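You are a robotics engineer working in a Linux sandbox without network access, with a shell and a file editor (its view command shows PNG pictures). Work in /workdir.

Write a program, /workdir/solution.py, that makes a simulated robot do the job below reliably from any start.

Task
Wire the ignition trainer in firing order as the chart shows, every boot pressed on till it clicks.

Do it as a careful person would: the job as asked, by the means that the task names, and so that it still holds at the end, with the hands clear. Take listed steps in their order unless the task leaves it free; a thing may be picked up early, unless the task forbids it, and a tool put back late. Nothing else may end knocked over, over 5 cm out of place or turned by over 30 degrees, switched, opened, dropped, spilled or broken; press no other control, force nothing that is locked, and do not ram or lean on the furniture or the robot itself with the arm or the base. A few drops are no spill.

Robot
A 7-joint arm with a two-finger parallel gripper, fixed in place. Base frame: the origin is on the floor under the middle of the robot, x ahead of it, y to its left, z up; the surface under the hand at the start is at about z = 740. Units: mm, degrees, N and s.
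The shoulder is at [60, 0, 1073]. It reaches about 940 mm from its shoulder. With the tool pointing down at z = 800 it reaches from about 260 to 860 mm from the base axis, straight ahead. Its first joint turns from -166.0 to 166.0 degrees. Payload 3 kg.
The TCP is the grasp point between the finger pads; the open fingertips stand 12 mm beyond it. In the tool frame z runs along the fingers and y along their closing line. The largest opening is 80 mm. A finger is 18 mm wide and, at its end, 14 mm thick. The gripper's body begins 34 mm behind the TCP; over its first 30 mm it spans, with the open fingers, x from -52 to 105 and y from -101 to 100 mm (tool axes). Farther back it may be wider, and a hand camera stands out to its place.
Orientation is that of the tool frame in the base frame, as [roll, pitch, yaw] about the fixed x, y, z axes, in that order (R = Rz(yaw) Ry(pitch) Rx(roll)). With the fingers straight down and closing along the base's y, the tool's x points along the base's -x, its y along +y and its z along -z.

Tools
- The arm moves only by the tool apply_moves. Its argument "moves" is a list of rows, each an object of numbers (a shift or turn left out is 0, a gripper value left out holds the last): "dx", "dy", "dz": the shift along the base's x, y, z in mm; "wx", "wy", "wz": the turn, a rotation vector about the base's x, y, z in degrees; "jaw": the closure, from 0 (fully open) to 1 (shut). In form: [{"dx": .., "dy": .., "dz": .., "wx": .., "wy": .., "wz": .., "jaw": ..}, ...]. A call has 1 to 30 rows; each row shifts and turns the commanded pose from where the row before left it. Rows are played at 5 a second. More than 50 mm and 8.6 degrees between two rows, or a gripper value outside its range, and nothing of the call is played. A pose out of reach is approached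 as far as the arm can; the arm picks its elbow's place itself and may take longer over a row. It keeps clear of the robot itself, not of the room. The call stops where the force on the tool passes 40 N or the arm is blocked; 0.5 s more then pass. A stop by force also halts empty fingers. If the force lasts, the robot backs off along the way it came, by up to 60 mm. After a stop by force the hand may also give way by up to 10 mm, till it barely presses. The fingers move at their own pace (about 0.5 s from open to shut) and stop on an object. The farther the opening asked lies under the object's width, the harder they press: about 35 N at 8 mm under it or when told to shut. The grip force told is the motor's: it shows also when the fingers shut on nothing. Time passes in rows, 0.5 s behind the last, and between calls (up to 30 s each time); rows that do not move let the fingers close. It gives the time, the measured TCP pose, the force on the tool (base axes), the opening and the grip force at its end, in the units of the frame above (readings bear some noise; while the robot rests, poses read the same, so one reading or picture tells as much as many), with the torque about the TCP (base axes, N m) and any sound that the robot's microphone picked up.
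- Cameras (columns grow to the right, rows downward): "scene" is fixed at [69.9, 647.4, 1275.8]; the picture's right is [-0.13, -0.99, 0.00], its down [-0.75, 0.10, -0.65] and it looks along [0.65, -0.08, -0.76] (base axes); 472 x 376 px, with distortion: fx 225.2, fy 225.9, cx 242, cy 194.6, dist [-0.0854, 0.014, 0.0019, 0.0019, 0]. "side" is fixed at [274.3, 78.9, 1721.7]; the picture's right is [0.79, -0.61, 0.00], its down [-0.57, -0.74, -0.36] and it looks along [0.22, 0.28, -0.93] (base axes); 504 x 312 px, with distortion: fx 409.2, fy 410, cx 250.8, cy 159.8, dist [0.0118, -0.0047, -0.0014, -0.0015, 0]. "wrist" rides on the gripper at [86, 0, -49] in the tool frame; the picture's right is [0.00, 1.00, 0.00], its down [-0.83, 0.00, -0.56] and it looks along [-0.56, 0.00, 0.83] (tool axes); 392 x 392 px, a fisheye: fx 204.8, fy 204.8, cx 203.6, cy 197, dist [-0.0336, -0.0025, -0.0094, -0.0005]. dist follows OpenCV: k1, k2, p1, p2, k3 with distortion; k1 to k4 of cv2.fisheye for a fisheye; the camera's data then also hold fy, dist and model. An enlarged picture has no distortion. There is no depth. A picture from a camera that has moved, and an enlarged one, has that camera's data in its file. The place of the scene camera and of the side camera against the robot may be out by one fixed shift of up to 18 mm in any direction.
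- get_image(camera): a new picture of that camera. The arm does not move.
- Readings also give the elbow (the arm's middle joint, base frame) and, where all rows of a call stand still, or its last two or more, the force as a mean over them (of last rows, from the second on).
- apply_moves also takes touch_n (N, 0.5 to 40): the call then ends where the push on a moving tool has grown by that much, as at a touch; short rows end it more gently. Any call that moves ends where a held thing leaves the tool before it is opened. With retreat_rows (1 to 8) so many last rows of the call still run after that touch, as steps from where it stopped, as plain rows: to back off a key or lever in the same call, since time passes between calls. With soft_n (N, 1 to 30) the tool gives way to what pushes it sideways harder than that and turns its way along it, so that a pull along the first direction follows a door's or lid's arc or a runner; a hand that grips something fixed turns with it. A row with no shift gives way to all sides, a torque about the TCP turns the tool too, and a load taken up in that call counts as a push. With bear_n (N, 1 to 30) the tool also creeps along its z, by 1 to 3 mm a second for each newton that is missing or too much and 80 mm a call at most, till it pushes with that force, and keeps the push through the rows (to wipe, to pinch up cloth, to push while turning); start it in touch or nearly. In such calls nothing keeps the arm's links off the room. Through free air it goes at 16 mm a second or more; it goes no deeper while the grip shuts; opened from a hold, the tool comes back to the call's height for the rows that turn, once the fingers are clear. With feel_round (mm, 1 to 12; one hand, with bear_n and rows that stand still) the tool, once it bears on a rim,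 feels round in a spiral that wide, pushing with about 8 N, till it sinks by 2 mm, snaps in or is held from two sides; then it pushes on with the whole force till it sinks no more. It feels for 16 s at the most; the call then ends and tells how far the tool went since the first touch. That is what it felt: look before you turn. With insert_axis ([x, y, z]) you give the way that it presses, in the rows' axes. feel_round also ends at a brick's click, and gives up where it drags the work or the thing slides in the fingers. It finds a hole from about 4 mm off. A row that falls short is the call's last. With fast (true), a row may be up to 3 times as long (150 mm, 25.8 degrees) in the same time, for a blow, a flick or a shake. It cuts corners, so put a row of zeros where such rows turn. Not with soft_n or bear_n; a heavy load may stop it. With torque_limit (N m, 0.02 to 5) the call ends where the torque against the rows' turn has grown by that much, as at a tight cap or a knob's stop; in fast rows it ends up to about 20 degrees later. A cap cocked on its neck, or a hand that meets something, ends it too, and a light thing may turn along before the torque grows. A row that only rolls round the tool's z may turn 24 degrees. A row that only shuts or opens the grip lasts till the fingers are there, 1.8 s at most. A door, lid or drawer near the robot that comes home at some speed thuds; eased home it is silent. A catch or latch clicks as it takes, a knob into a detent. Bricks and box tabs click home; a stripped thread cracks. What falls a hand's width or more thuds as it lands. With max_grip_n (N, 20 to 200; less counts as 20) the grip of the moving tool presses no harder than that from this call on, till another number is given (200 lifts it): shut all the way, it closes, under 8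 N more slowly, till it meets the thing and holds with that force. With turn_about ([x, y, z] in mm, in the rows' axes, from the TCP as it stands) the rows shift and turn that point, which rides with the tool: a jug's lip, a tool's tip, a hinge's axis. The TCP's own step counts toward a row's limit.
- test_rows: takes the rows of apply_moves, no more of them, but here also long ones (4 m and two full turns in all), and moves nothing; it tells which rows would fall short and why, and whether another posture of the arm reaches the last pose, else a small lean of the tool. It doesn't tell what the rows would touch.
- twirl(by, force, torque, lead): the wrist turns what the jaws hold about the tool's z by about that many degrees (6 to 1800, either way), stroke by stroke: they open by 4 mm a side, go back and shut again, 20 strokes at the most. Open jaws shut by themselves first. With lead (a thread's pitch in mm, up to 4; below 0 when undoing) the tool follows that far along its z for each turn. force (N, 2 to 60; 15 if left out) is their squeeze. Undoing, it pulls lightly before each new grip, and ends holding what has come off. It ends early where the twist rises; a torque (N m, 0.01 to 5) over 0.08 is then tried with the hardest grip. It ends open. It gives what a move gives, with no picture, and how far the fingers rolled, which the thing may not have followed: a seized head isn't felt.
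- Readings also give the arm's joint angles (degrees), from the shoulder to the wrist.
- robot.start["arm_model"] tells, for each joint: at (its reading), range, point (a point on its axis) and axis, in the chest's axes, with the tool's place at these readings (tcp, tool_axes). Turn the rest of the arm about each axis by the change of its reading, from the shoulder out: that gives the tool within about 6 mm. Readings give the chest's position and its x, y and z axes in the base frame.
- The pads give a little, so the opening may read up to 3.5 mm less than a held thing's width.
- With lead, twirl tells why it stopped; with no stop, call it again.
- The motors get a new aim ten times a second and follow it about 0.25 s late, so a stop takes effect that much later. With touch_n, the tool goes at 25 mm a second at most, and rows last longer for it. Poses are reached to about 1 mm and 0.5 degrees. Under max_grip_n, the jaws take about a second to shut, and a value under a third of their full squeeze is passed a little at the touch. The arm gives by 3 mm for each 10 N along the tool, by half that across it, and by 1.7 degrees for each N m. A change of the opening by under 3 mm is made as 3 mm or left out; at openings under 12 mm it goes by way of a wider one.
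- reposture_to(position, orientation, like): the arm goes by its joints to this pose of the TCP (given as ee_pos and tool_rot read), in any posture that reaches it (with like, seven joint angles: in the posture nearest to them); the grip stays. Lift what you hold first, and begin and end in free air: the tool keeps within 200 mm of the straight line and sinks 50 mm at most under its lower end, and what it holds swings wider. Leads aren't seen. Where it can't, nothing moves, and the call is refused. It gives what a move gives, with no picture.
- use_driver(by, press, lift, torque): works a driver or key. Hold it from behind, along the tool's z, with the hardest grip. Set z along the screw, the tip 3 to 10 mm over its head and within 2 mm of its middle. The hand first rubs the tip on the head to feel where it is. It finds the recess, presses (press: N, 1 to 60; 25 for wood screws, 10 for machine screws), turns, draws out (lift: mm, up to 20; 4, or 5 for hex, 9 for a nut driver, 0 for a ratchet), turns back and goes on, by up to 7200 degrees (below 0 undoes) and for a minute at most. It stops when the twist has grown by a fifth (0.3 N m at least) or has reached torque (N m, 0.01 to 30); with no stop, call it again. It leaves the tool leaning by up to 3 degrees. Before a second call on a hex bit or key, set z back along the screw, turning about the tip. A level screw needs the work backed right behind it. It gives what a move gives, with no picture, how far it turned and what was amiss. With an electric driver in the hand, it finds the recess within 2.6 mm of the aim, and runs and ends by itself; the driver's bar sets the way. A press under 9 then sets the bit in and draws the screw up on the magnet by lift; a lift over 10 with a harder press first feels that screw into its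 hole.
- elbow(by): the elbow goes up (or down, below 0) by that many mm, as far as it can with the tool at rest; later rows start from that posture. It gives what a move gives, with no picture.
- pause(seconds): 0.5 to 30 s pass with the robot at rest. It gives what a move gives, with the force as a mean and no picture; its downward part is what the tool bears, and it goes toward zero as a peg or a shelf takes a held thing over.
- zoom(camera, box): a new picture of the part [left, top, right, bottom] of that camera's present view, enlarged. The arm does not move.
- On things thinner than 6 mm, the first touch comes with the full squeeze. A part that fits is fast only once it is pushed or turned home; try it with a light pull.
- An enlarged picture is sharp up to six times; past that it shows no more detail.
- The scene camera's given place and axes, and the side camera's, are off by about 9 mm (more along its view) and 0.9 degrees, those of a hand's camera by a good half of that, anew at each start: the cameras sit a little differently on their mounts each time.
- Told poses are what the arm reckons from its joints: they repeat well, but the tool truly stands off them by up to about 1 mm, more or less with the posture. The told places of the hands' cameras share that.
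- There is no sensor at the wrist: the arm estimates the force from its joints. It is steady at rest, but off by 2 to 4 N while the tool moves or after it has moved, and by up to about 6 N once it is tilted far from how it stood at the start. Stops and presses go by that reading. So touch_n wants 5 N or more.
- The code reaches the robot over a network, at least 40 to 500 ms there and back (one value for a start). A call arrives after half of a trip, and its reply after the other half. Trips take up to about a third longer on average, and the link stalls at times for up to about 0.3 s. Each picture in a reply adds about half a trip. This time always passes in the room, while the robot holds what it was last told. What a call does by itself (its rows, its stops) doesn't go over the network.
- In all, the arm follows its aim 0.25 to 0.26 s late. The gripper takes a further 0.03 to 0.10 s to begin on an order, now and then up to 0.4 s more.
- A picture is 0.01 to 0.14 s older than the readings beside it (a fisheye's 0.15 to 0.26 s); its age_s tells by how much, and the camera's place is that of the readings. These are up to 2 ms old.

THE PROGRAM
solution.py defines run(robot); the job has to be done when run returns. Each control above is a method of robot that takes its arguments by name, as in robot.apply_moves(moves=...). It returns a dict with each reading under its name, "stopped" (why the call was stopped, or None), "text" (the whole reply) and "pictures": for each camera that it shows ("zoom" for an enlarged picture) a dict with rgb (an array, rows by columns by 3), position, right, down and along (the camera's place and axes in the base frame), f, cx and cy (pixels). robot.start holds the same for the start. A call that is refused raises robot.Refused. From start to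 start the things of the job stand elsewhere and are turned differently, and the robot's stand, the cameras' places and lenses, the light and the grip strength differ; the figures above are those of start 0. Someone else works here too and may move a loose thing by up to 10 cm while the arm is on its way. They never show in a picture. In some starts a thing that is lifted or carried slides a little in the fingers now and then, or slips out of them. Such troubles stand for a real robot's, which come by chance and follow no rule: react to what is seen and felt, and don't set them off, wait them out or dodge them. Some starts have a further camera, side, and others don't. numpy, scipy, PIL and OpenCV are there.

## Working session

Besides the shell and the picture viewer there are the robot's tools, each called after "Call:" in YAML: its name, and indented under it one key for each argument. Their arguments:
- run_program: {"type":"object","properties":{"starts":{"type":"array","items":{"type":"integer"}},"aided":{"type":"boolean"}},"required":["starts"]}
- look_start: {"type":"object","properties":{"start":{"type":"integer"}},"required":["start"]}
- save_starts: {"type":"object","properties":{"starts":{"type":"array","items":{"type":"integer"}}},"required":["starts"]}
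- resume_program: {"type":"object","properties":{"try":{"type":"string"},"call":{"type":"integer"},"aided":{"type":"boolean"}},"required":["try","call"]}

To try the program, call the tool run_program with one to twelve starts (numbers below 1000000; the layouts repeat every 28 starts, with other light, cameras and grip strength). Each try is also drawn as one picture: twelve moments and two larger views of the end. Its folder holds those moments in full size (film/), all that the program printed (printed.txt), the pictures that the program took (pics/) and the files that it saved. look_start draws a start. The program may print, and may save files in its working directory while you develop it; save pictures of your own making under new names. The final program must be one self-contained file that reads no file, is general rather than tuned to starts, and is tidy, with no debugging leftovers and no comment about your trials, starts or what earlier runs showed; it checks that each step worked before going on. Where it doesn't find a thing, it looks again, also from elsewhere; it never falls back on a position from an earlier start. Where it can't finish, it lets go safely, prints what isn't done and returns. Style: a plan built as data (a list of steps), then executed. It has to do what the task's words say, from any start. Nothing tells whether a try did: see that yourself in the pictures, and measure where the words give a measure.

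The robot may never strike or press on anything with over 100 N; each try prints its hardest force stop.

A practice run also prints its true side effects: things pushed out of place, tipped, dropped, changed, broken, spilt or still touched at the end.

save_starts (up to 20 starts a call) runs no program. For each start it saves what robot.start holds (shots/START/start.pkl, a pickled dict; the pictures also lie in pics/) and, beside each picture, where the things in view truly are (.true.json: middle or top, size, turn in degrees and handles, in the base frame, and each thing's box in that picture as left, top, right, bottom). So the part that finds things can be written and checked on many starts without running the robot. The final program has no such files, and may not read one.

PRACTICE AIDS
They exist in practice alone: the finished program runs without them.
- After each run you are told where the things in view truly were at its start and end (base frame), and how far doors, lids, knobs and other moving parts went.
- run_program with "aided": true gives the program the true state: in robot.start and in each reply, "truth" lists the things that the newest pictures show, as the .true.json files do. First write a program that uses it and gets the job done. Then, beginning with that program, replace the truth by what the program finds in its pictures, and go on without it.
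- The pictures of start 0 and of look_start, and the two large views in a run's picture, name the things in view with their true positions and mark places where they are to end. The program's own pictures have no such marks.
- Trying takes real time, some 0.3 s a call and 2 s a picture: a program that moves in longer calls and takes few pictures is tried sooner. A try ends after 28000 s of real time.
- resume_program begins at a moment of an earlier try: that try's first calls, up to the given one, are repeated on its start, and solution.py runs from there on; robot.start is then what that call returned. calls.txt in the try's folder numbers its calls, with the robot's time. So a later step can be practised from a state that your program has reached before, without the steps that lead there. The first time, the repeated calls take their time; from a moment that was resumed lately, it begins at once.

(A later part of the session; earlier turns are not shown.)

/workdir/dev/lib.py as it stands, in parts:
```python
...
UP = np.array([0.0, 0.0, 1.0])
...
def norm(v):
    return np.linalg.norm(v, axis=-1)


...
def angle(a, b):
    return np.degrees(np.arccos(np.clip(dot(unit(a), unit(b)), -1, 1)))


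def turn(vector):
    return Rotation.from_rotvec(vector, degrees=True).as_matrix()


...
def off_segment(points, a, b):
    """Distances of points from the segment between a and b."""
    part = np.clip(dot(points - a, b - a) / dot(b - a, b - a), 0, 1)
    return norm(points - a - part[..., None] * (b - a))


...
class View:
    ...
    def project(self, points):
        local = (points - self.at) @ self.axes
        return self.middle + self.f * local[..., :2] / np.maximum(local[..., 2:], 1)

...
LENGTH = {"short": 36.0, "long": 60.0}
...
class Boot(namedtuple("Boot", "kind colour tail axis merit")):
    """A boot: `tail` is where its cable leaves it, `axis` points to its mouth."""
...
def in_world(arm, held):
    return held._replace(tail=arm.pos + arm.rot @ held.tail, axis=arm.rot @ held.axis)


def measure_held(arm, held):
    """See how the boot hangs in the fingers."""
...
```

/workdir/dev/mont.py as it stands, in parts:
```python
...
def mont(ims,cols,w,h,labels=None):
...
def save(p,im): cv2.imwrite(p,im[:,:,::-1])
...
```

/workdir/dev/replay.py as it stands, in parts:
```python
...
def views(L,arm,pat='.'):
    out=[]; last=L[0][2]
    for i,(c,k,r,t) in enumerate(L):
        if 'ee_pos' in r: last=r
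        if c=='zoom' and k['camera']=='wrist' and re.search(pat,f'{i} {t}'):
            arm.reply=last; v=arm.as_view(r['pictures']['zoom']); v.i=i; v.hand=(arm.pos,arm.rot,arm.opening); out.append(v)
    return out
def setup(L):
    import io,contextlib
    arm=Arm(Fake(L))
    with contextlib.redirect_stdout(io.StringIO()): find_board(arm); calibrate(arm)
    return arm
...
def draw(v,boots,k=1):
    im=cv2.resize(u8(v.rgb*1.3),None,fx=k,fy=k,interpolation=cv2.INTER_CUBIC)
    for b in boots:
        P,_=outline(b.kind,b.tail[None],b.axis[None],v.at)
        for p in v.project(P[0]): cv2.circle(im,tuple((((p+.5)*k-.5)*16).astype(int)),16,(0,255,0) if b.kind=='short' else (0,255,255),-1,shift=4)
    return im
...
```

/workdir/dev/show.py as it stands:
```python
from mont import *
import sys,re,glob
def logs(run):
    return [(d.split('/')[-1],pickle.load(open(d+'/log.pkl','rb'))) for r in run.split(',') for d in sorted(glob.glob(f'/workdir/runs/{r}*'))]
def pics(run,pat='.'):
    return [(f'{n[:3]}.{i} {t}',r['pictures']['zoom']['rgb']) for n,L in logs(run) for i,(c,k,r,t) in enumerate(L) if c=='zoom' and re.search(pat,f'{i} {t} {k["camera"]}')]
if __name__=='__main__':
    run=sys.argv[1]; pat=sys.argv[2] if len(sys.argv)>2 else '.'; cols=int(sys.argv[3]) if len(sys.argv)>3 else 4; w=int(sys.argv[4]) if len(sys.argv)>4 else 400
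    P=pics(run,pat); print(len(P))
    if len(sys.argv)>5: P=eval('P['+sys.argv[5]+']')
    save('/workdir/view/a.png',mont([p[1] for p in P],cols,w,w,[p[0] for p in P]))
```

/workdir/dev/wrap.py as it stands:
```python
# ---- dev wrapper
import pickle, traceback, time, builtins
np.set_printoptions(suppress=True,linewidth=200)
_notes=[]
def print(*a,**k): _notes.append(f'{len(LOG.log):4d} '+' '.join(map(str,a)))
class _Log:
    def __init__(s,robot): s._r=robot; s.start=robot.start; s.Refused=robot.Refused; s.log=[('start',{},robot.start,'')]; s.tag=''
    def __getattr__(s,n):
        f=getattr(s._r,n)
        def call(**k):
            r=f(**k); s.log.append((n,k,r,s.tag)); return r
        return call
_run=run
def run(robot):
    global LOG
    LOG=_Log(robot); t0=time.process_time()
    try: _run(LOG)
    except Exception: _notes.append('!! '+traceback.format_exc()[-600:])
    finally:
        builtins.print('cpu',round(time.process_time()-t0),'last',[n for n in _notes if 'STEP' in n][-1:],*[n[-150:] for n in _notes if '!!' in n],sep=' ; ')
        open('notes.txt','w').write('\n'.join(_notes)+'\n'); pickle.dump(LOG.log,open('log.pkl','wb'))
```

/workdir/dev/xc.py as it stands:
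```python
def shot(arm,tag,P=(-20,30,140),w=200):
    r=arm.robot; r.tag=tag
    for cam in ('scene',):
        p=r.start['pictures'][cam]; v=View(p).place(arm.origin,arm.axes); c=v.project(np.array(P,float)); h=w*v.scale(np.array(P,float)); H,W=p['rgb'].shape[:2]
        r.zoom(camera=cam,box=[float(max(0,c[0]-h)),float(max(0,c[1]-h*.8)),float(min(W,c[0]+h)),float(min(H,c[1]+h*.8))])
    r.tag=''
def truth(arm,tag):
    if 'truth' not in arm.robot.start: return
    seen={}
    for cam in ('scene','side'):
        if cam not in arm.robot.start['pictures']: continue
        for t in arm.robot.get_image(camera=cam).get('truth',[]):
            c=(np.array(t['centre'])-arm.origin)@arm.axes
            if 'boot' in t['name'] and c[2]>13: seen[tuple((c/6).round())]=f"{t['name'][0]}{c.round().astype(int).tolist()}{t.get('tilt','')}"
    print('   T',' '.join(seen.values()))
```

View /workdir/view/a.png

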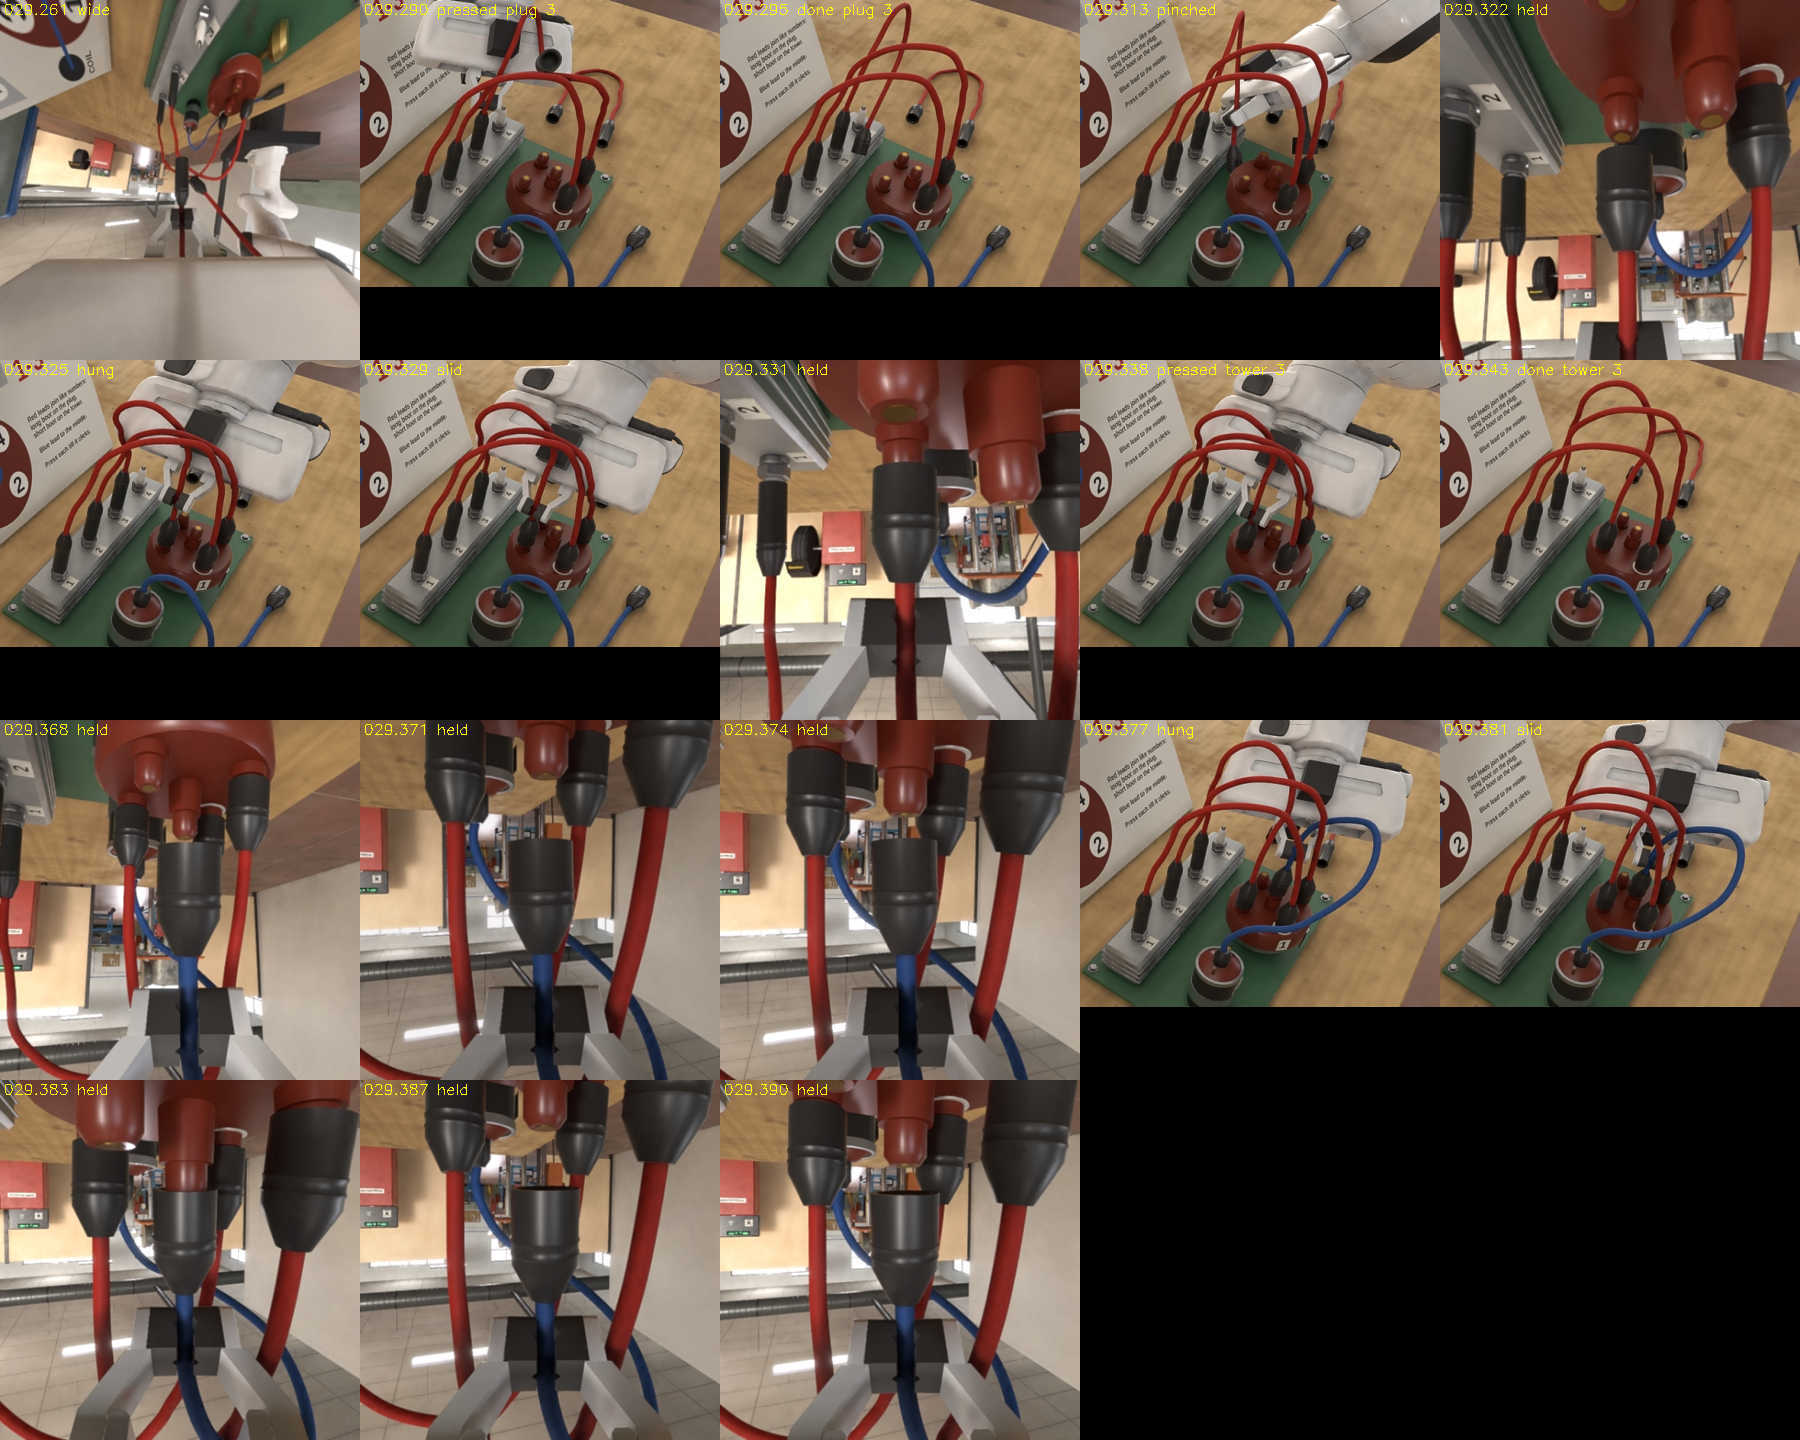

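```bash
cd /workdir/dev; cat > t12.py <<'E'
# in-hand fit vs truth, aided runs:  t12.py RUNS [minidx]
from replay import *
import io,contextlib,time
class A:
    class robot: pass
def cases(runs):
  for run in runs.split(','):
    for n,L in logs(run):
        arm=setup(L); st={}
        for line in open(f'/workdir/runs/{n}/notes.txt'):
            m=re.match(r' *(\d+) STEP (.*)',line)
            if m: st[int(m[1])]=m[2]
        for v in views(L,arm,'held'):
            pos,rot,op=v.hand; post=st[max(k for k in st if k<=v.i)]
            T=[t for t in L[v.i][2].get('truth',[]) if 'boot' in t['name']]; kind='long' if 'plug' in post else 'short'
            C=[((np.array(t['centre'])-arm.origin)@arm.axes,t['tilt']) for t in T if kind in t['name']]
            if not C: continue
            c,tilt=min(C,key=lambda x:off_segment(x[0],pos+rot@[20,0,20],pos+rot@[90,0,90])); d=(c-pos)@rot
            yield n,v,post,kind,c,tilt,d
if __name__=='__main__':
  ims=[]
  for n,v,post,kind,c,tilt,d in cases(sys.argv[1]):
    a=A(); a.pos,a.rot,a.opening=v.hand; a.view=lambda *x:v
    ax=turn([0,50,0])@UP; reach=norm(d)-LENGTH[kind]/2
    try:
        with contextlib.redirect_stdout(io.StringIO()): h=measure_held(a,Boot(kind,'blue' if 'mid' in post else 'red',reach*ax,ax,0))
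    except Trouble as e: print(n,v.i,post,e); continue
    b=in_world(a,h); e=(b.middle-c)@v.axes; bad=norm(e)>1.6 or abs(angle(b.axis,-UP)-tilt)>3
    if bad or 'mid' in post:
        print(n,v.i,post,h.tail.round(1),h.axis,e.round(1),angle(b.axis,-UP).round(1),tilt,'BAD'*int(bad))
        p=v.project(b.middle).astype(int); im=draw(v,[b],3); ims.append(np.pad(im,((300,300),(300,300),(0,0)))[p[1]*3+60:p[1]*3+540,p[0]*3+60:p[0]*3+540])
  save('/workdir/view/a.png',mont(ims[-12:],4,440,440))
E
python t12.py 027,028,029
```

```text
027_start0 97 tower 1 [50.8 -2.1 70.7] [ 0.75 -0.04  0.66] [-0.5 -1.1  2.2] 4.5 2 BAD
027_start0 100 tower 1 [51.  -2.2 71.7] [ 0.78 -0.05  0.63] [-0.5 -2.   3.1] 2.6 2 BAD
027_start0 103 tower 1 [51.3 -2.1 70.2] [ 0.76 -0.06  0.65] [ 0.4 -0.9  2.5] 1.4 2 BAD
027_start0 149 middle tower [13.  -0.  23.1] [ 0.84 -0.04  0.54] [-0.1 -0.8  0.1] 12.7 11 
027_start0 152 middle tower [13.  -0.2 23.2] [ 0.83 -0.05  0.56] [-0.3 -0.6  0.7] 1.7 2 
027_start0 155 middle tower [12.9 -0.2 23.2] [ 0.83 -0.05  0.56] [ 0.2 -0.3  0.7] 1.7 2 
027_start0 164 middle tower [10.3 -0.2 15.7] [ 0.87 -0.07  0.49] [-0.1 -0.3  4.9] 3.6 11 BAD
027_start0 250 tower 2 the boot does not show below the fingers
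027_start0 253 tower 2 the boot does not show below the fingers
027_start0 259 tower 2 [30.9 -8.1 62.7] [ 0.62 -0.2   0.76] [ 0.  -1.   1.6] 9.9 9 BAD
028_start0 97 tower 1 [42.4  0.8 54.6] [0.81 0.01 0.58] [-0.3 -1.5  2.4] 9.1 5 BAD
028_start0 100 tower 1 [43.   0.6 54.9] [0.82 0.   0.57] [ 0.3 -1.3  2.4] 1.3 3 BAD
028_start0 103 tower 1 [43.2  0.7 54.4] [0.82 0.   0.57] [-0.1 -2.   2.2] 1.1 3 BAD
029_start0 101 tower 1 [47.2 -0.4 65.5] [ 0.77 -0.    0.64] [-0.5 -1.3  1.3] 5.3 3 BAD
029_start0 104 tower 1 [46.9 -0.1 67. ] [ 0.79 -0.01  0.61] [ 0.2 -2.   3.4] 2.8 1 BAD
029_start0 116 tower 1 [10.5  0.1 14.7] [0.81 0.02 0.59] [0.2 0.1 1.2] 4.5 9 BAD
029_start0 204 tower 2 [56.  -8.5 71.7] [ 0.77 -0.13  0.63] [-0.3 -0.9  1.7] 9.7 7 BAD
029_start0 207 tower 2 [56.4 -9.5 71. ] [ 0.77 -0.13  0.63] [ 0.1 -1.5  1.4] 0.8 3 BAD
029_start0 268 plug 3 [ 7.7 -0.2 14.3] [0.68 0.07 0.73] [-0.3 -0.7 -1. ] 12.2 9 BAD
029_start0 271 plug 3 [ 8.7  0.1 13.8] [0.7  0.07 0.71] [ 0.5 -1.2 -2.1] 11.2 9 BAD
029_start0 274 plug 3 [10.1  0.  12.3] [0.66 0.07 0.75] [ 0.2 -1.5 -2.6] 13.3 9 BAD
029_start0 368 middle tower [12.6  0.3 20.2] [0.85 0.02 0.53] [ 0.2 -0.9 -0.9] 13.5 11 
029_start0 371 middle tower [12.4  0.1 20.5] [ 0.83 -0.01  0.55] [-0.  -0.6 -0.2] 2.3 3 
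029_start0 374 middle tower [12.3 -0.  20.5] [ 0.84 -0.02  0.55] [ 0.2 -0.6 -0.3] 2.5 3 
029_start0 383 middle tower [10.5  0.4 15.3] [ 0.88 -0.02  0.47] [0.2 0.4 3.9] 3.7 8 BAD
029_start0 387 middle tower [12.  -0.2 14.1] [0.88 0.01 0.48] [0.4 0.2 3. ] 2.7 8 BAD
029_start0 390 middle tower the boot does not show below the fingers
```

```bash
cd /workdir && ls && ls src dev && wc -l src/*.py && cat dev/build.sh
```

```text
dev
pics
runs
shots
solution.py
src
start0
view
dev:
U.npy
ba0.py
ba1.py
ba2.py
base.py
build.sh
caps.npy
exp.py
ik0.py
lib.py
m2.py
mont.py
n.sh
replay.py
show.py
t0.py
t1.py
t10.py
t11.py
t12.py
t13.py
t14.py
t15.py
t16.py
t2.py
t3.py
t4.py
t5.py
t6.py
t7.py
t8.py
t9.py
tail.py
wrap.py
x1.py
x2.py
x3.py
x4.py
x5.py
x6.py
xc.py

src:
a_head.py
b_arm.py
c_view.py
d_trainer.py
e_boots.py
e_cable.py
f_room.py
g_hand.py
h_seat.py
i_job.py
  108 src/a_head.py
  169 src/b_arm.py
   65 src/c_view.py
  131 src/d_trainer.py
  188 src/e_boots.py
   41 src/e_cable.py
   68 src/f_room.py
  147 src/g_hand.py
  118 src/h_seat.py
  106 src/i_job.py
 1141 total
#!/bin/bash
# build.sh [extra.py] : dev build ; build.sh final : clean build
cd /workdir
cat src/[a-z]_*.py > dev/lib.py
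if [ "$1" = final ]; then grep -v '# dev$' dev/lib.py > solution.py; else cat dev/lib.py dev/xc.py $@ dev/wrap.py > solution.py; fi
python -c "import ast;ast.parse(open('/workdir/solution.py').read())"
```

```bash
cd /workdir && cat src/a_head.py src/b_arm.py src/c_view.py
```

```text
"""Wire the ignition trainer.

All lengths are mm and all angles degrees. Once the trainer is found, everything is in
its frame: origin on the table under the middle of the cap, x along the row of plugs
(1 to 4), y from the cap toward the plugs, z up.
"""
from collections import namedtuple
from functools import lru_cache

import cv2
import numpy as np
from scipy.optimize import least_squares
from scipy.spatial.transform import Rotation

UP = np.array([0.0, 0.0, 1.0])
TOOL_DOWN = np.diag([1.0, -1.0, -1.0])
TABLE_HEIGHT = 740.0

# Tops of the posts. Tower 1 has the white ring; 1-3-4-2 runs clockwise from it.
POSTS = {
    "tower 1": (-26, -26, 96.7), "tower 3": (-26, 26, 96.7),
    "tower 4": (26, 26, 96.7), "tower 2": (26, -26, 96.7),
    "middle tower": (0, 0, 108.5),
    "plug 1": (-125, 115, 94.5), "plug 2": (-55, 115, 94.5),
    "plug 3": (15, 115, 94.5), "plug 4": (85, 115, 94.5),
}
POSTS = {name: np.array(top, float) for name, top in POSTS.items()}
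TOWERS = np.array([top for name, top in POSTS.items() if "tower" in name])
CHART_WIDTH, CHART_HEIGHT, CHART_SLOPE = 420.0, 265.0, 2.08
COIL = np.array([-125.0, 10.0, 114.0])


class Trouble(Exception):
    """A step did not work; it may be tried again."""


# ---------------------------------------------------------------- geometry

def norm(v):
    return np.linalg.norm(v, axis=-1)


def unit(v):
    v = np.asarray(v, float)
    return v / (norm(v)[..., None] + 1e-9)


def dot(a, b):
    return np.sum(a * b, axis=-1)


def angle(a, b):
    return np.degrees(np.arccos(np.clip(dot(unit(a), unit(b)), -1, 1)))


def turn(vector):
    return Rotation.from_rotvec(vector, degrees=True).as_matrix()


def turn_vector(matrix):
    return Rotation.from_matrix(matrix).as_rotvec(degrees=True)


def heading(azimuth):
    a = np.radians(azimuth)
    return np.stack([np.cos(a), np.sin(a), 0 * a], -1)


def azimuth_of(v):
    return np.degrees(np.arctan2(v[1], v[0]))


def wrap(degrees):
    return (degrees + 180) % 360 - 180


def swing(a, b):
    """The shortest turn from direction a to direction b, as a rotation vector."""
    return unit(np.cross(a, b)) * angle(a, b)


def tool_axes(azimuth, lean=0.0):
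    """Fingers down, the camera toward `azimuth`, the hand leant that way by `lean`."""
    return turn(UP * azimuth) @ turn([0, lean, 0]) @ TOOL_DOWN


def off_segment(points, a, b):
    """Distances of points from the segment between a and b."""
    part = np.clip(dot(points - a, b - a) / dot(b - a, b - a), 0, 1)
    return norm(points - a - part[..., None] * (b - a))


def grid(*ranges):
    return np.stack(np.meshgrid(*ranges, indexing="ij"), -1).reshape(-1, len(ranges))


def climb(score, start, spread, rounds=12, count=200):
    """Cross-entropy search for the maximum of a vectorised score."""
    rng = np.random.default_rng(0)
    mean, cover = np.array(start, float), np.diag(np.square(spread, dtype=float))
    for _ in range(rounds):
        tries = rng.multivariate_normal(mean, cover, count, method="cholesky")
        best = tries[np.argsort(-score(tries))[:count // 8]]
        cover = 0.2 * cover + 0.8 * (best - mean).T @ (best - mean) / len(best)
        mean = best.mean(0)
    return mean, score(mean[None])[0]


# ---------------------------------------------------------------- the robot

class Kinematics:
    """The arm's joints, in the base frame."""

    def __init__(self, start):
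        model = start["arm_model"]
        self.zero = np.array(model["at"], float)
        self.low, self.high = np.array(model["range"], float).T
        self.points = np.array(model["point"]) + start["chest position"]
        self.axes = unit(model["axis"])
        self.tcp = np.array(model["tcp"]) + start["chest position"]
        self.tool = Rotation.from_euler("xyz", start["tool_rot"], degrees=True).as_matrix()

    def forward(self, joints):
        rot, shift, points, axes = np.eye(3), np.zeros(3), [], []
        turns = turn(self.axes * (joints - self.zero)[:, None])
        for point, axis, step in zip(self.points, self.axes, turns):
            points.append(rot @ point + shift)
            axes.append(rot @ axis)
            shift = shift + rot @ (point - step @ point)
            rot = rot @ step
        return rot @ self.tcp + shift, rot @ self.tool, np.array(points), np.array(axes)

    def solve(self, pos, rot):
        """Joints for a pose with the elbow up, and the margin to their limits (< 0: no reach)."""
        bearing = azimuth_of(pos - self.points[0])
        twist = split_turn(rot)[1]
        joints = np.array([bearing, 20, 0, 110, 0, 50, wrap(bearing - twist - 135) - 45])
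        for _ in range(40):
            here, tool, points, axes = self.forward(joints)
            error = np.r_[pos - here, 5.2 * turn_vector(rot @ tool.T)]
            if norm(error) < 1:
                return joints, min((joints - self.low).min(), (self.high - joints).min())
            jacobian = np.r_[np.cross(axes, here - points).T, 300 * axes.T] * [1, 1, 0.4, 1, 1, 1, 1]
            step = jacobian.T @ np.linalg.solve(jacobian @ jacobian.T + 50 * np.eye(6), error)
            step = np.degrees(step) * [1, 1, 0.4, 1, 1, 1, 1]
            joints = joints + step / max(1, np.abs(step).max() / 15)
        return joints, -90.0


def split_turn(rot):
    """Tool axes as a lean from straight down (a rotation vector) and an azimuth."""
    lean = swing(-UP, rot[:, 2])
    return lean, azimuth_of(turn(-lean) @ rot[:, 0])


class Arm:
    """Moves and readings in the trainer's frame."""

    def __init__(self, robot):
        self.robot = robot
        self.kinematics = Kinematics(robot.start)
        self.origin, self.axes = UP * TABLE_HEIGHT, np.eye(3)
        self.mount, self.gain = np.zeros(6), np.ones(3)
        self.reply = robot.start

    @property
    def base_rot(self):
        return Rotation.from_euler("xyz", self.reply["tool_rot"], degrees=True).as_matrix()

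    @property
    def pos(self):
        return (self.reply["ee_pos"] - self.origin) @ self.axes

    @property
    def rot(self):
        return self.axes.T @ self.base_rot

    @property
    def joints(self):
        return np.array(self.reply["joint angles"], float)

    @property
    def force(self):
        return np.array(self.reply.get("mean force", self.reply["ft_force"])) @ self.axes

    @property
    def opening(self):
        return self.reply["grip_width"]

    def posture(self, pos, rot):
        return self.kinematics.solve(self.origin + self.axes @ pos, self.axes @ rot)

    def reaches(self, pos, rot):
        return self.posture(pos, rot)[1] > 6

    def within_reach(self, pos, rot):
        """The pose, drawn toward the arm's base as far as needed."""
        home = unit(-self.origin @ self.axes * [1, 1, 0] - pos * [1, 1, 0])
        places = [pos + shift * home for shift in range(0, 200, 20)]
        return next((place for place in places if self.reaches(place, rot)), pos), rot

    def row(self, shift, spin=(0, 0, 0)):
        values = np.r_[self.axes @ shift, self.axes @ spin]
        return dict(zip(("dx", "dy", "dz", "wx", "wy", "wz"), map(float, values)))

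    def rows(self, path, step):
        """Rows through a list of poses; the wrist turns the way that its last joint allows."""
        rows, pos, rot, joints = [], self.pos, self.rot, self.joints
        for goal, goal_rot in path:
            (lean, twist), (goal_lean, goal_twist) = split_turn(rot), split_turn(goal_rot)
            spin = wrap(goal_twist - twist)
            if abs(spin) > 20:
                goal_joints = self.posture(goal, goal_rot)[0]
                expected = (goal_joints - joints) @ [1, 0, 1, 0, 0, 0, -1]
                spin, joints = expected + wrap(spin - expected), goal_joints
            count = int(max(norm(goal - pos) / step, (abs(spin) + norm(goal_lean - lean)) / 8)) + 1
            for part in np.arange(1, count + 1) / count:
                ahead = turn(lean + part * (goal_lean - lean)) @ tool_axes(twist + part * spin)
                rows.append(self.row((goal - pos) / count, turn_vector(ahead @ rot.T)))
                rot = ahead
            pos = goal
        return rows

    def play(self, rows, **options):
        """Play rows; False if they were cut short."""
        for first in range(0, len(rows), 30):
            self.reply = self.robot.apply_moves(moves=rows[first:first + 30], **options)
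            if self.reply["stopped"]:
                return False
        return True

    def follow(self, path, step=40, **options):
        if not self.play(self.rows(path, step), **options):
            raise Trouble("the arm was stopped: %s" % self.reply["stopped"])
        if norm(self.pos - path[-1][0]) > 12:
            raise Trouble("the arm fell short")

    def go(self, pos, rot=None, step=40, **options):
        self.follow([(pos, self.rot if rot is None else rot)], step, **options)

    def open_to(self, width):
        self.play([{"jaw": 1 - width / 80}])

    def view(self, target, reach):
        """An enlarged wrist picture of all within `reach` of `target`."""
        self.reply = self.robot.pause(seconds=0.5)
        lens = self.robot.start["pictures"]["wrist"]
        x, y, z = ((target - self.pos) @ self.rot - CAMERA_AT) @ CAMERA_AXES
        centre, half = np.array([lens["cx"], lens["cy"]]), lens["f"] * np.arctan(reach / norm([x, y, z]))
        offset = unit([x, y]) * lens["f"] * np.arctan2(np.hypot(x, y), z)
        size = np.array(lens["rgb"].shape[1::-1])
        box = np.r_[0, 0, size]
        if half < 150:
            # The box has to stay inside the fisheye's circle.
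            shrink = min(1, (min(size) / 2 - 4) / norm(abs(offset) + half))
            box = np.clip(np.tile(centre, 2) + shrink * np.r_[offset - half, offset + half], 0, np.tile(size, 2))
        box = [float(edge) for edge in box]
        picture = self.robot.zoom(camera="wrist", box=box)["pictures"]["zoom"]
        return self.as_view(picture)

    def as_view(self, picture):
        view = View(picture, self.base_rot, self.gain).place(self.origin, self.axes, self.mount)
        for way in (-1, 1):
            pad = grid([-10, 10], way * (self.opening / 2 + np.array([-1, 15])), [-22, 13])
            hull = cv2.convexHull(view.project(self.pos + pad @ self.rot.T).astype(np.int32))
            cv2.fillConvexPoly(view.rubber, hull, 0)
        return view

    def aim(self, target, distance, rot):
        """The TCP that puts `target` in the middle of the wrist camera's view."""
        return target - rot @ (CAMERA_AT + distance * CAMERA_AXES[:, 2])


CAMERA_AT = np.array([86.0, 0.0, -49.0])
CAMERA_AXES = np.array([[0, 1, 0], [-0.8278, 0, -0.5611], [-0.5611, 0, 0.8278]]).T


# ---------------------------------------------------------------- pictures

def ramp(value, zero, one):
    return np.clip((value - zero) / (one - zero), 0, 1)


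class View:
    """An enlarged (undistorted) picture, with its camera's place."""

    def __init__(self, picture, tool=np.eye(3), gain=1.0):
        self.picture, self.tool = picture, tool
        self.f, self.middle = picture["f"], np.array([picture["cx"], picture["cy"]], float)
        self.rgb = (picture["rgb"] * gain).astype(np.float32)
        self.smooth = cv2.GaussianBlur(self.rgb, (0, 0), 0.7)
        r, g, b = np.moveaxis(self.smooth, 2, 0)
        most, least = np.max([r, g, b], 0), np.min([r, g, b], 0)
        self.rubber = ramp(most, 105, 70) * ramp(most - least - 0.1 * most, 11, 3)
        self.cable = {"red": ramp(r / (np.maximum(g, b) + 3), 1.5, 2.1),
                      "blue": ramp(b / (np.maximum(r, g) + 3), 1.2, 1.5)}

    def place(self, origin, axes, mount=np.zeros(6)):
        """Put the camera into a frame; `mount` is its error on the hand (shift, turn)."""
        told = np.array([self.picture[key] for key in ("right", "down", "along")], float).T
        self.at = (self.picture["position"] + self.tool @ mount[:3] - origin) @ axes
        self.axes = axes.T @ turn(self.tool @ mount[3:]) @ told
        return self

    def project(self, points):
        local = (points - self.at) @ self.axes
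        return self.middle + self.f * local[..., :2] / np.maximum(local[..., 2:], 1)

    def rays(self, pixels):
        flat = (pixels - self.middle) / self.f
        return np.concatenate([flat, np.ones_like(flat[..., :1])], -1) @ self.axes.T

    def on_level(self, pixels, height):
        rays = self.rays(pixels)
        return self.at + rays * ((height - self.at[2]) / np.minimum(rays[..., 2:], -1e-3))

    def sees(self, points):
        pixels = self.project(points)
        inside = np.all((pixels > 0) & (pixels < np.array(self.rubber.shape[::-1]) - 1), -1)
        return inside & ((points - self.at) @ self.axes[:, 2] > 20)

    def scale(self, points):
        """Pixels to a millimetre at these points."""
        return self.f / np.maximum((points - self.at) @ self.axes[:, 2], 20)

    def sample(self, image, points, outside=0.0):
        pixels = self.project(points).astype(np.float32).reshape(-1, 2)
        padded = np.resize(pixels, (len(pixels) // 256 + 1, 256, 2))
        values = cv2.remap(image, padded, None, cv2.INTER_LINEAR, borderValue=(outside,) * 4)
        return values.reshape(-1, *image.shape[2:])[:len(pixels)].reshape(points.shape[:-1] + image.shape[2:])


def is_green(rgb):
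    r, g, b = np.moveaxis(cv2.blur(rgb, (3, 3)), 2, 0)
    return ((g > 1.16 * np.maximum(r, b)) & (g > 30)).astype(np.float32)


def is_reddish(rgb):
    r, g, b = np.moveaxis(cv2.blur(rgb, (3, 3)), 2, 0)
    return ((r > 1.5 * g) & (r > 35)).astype(np.float32)
```

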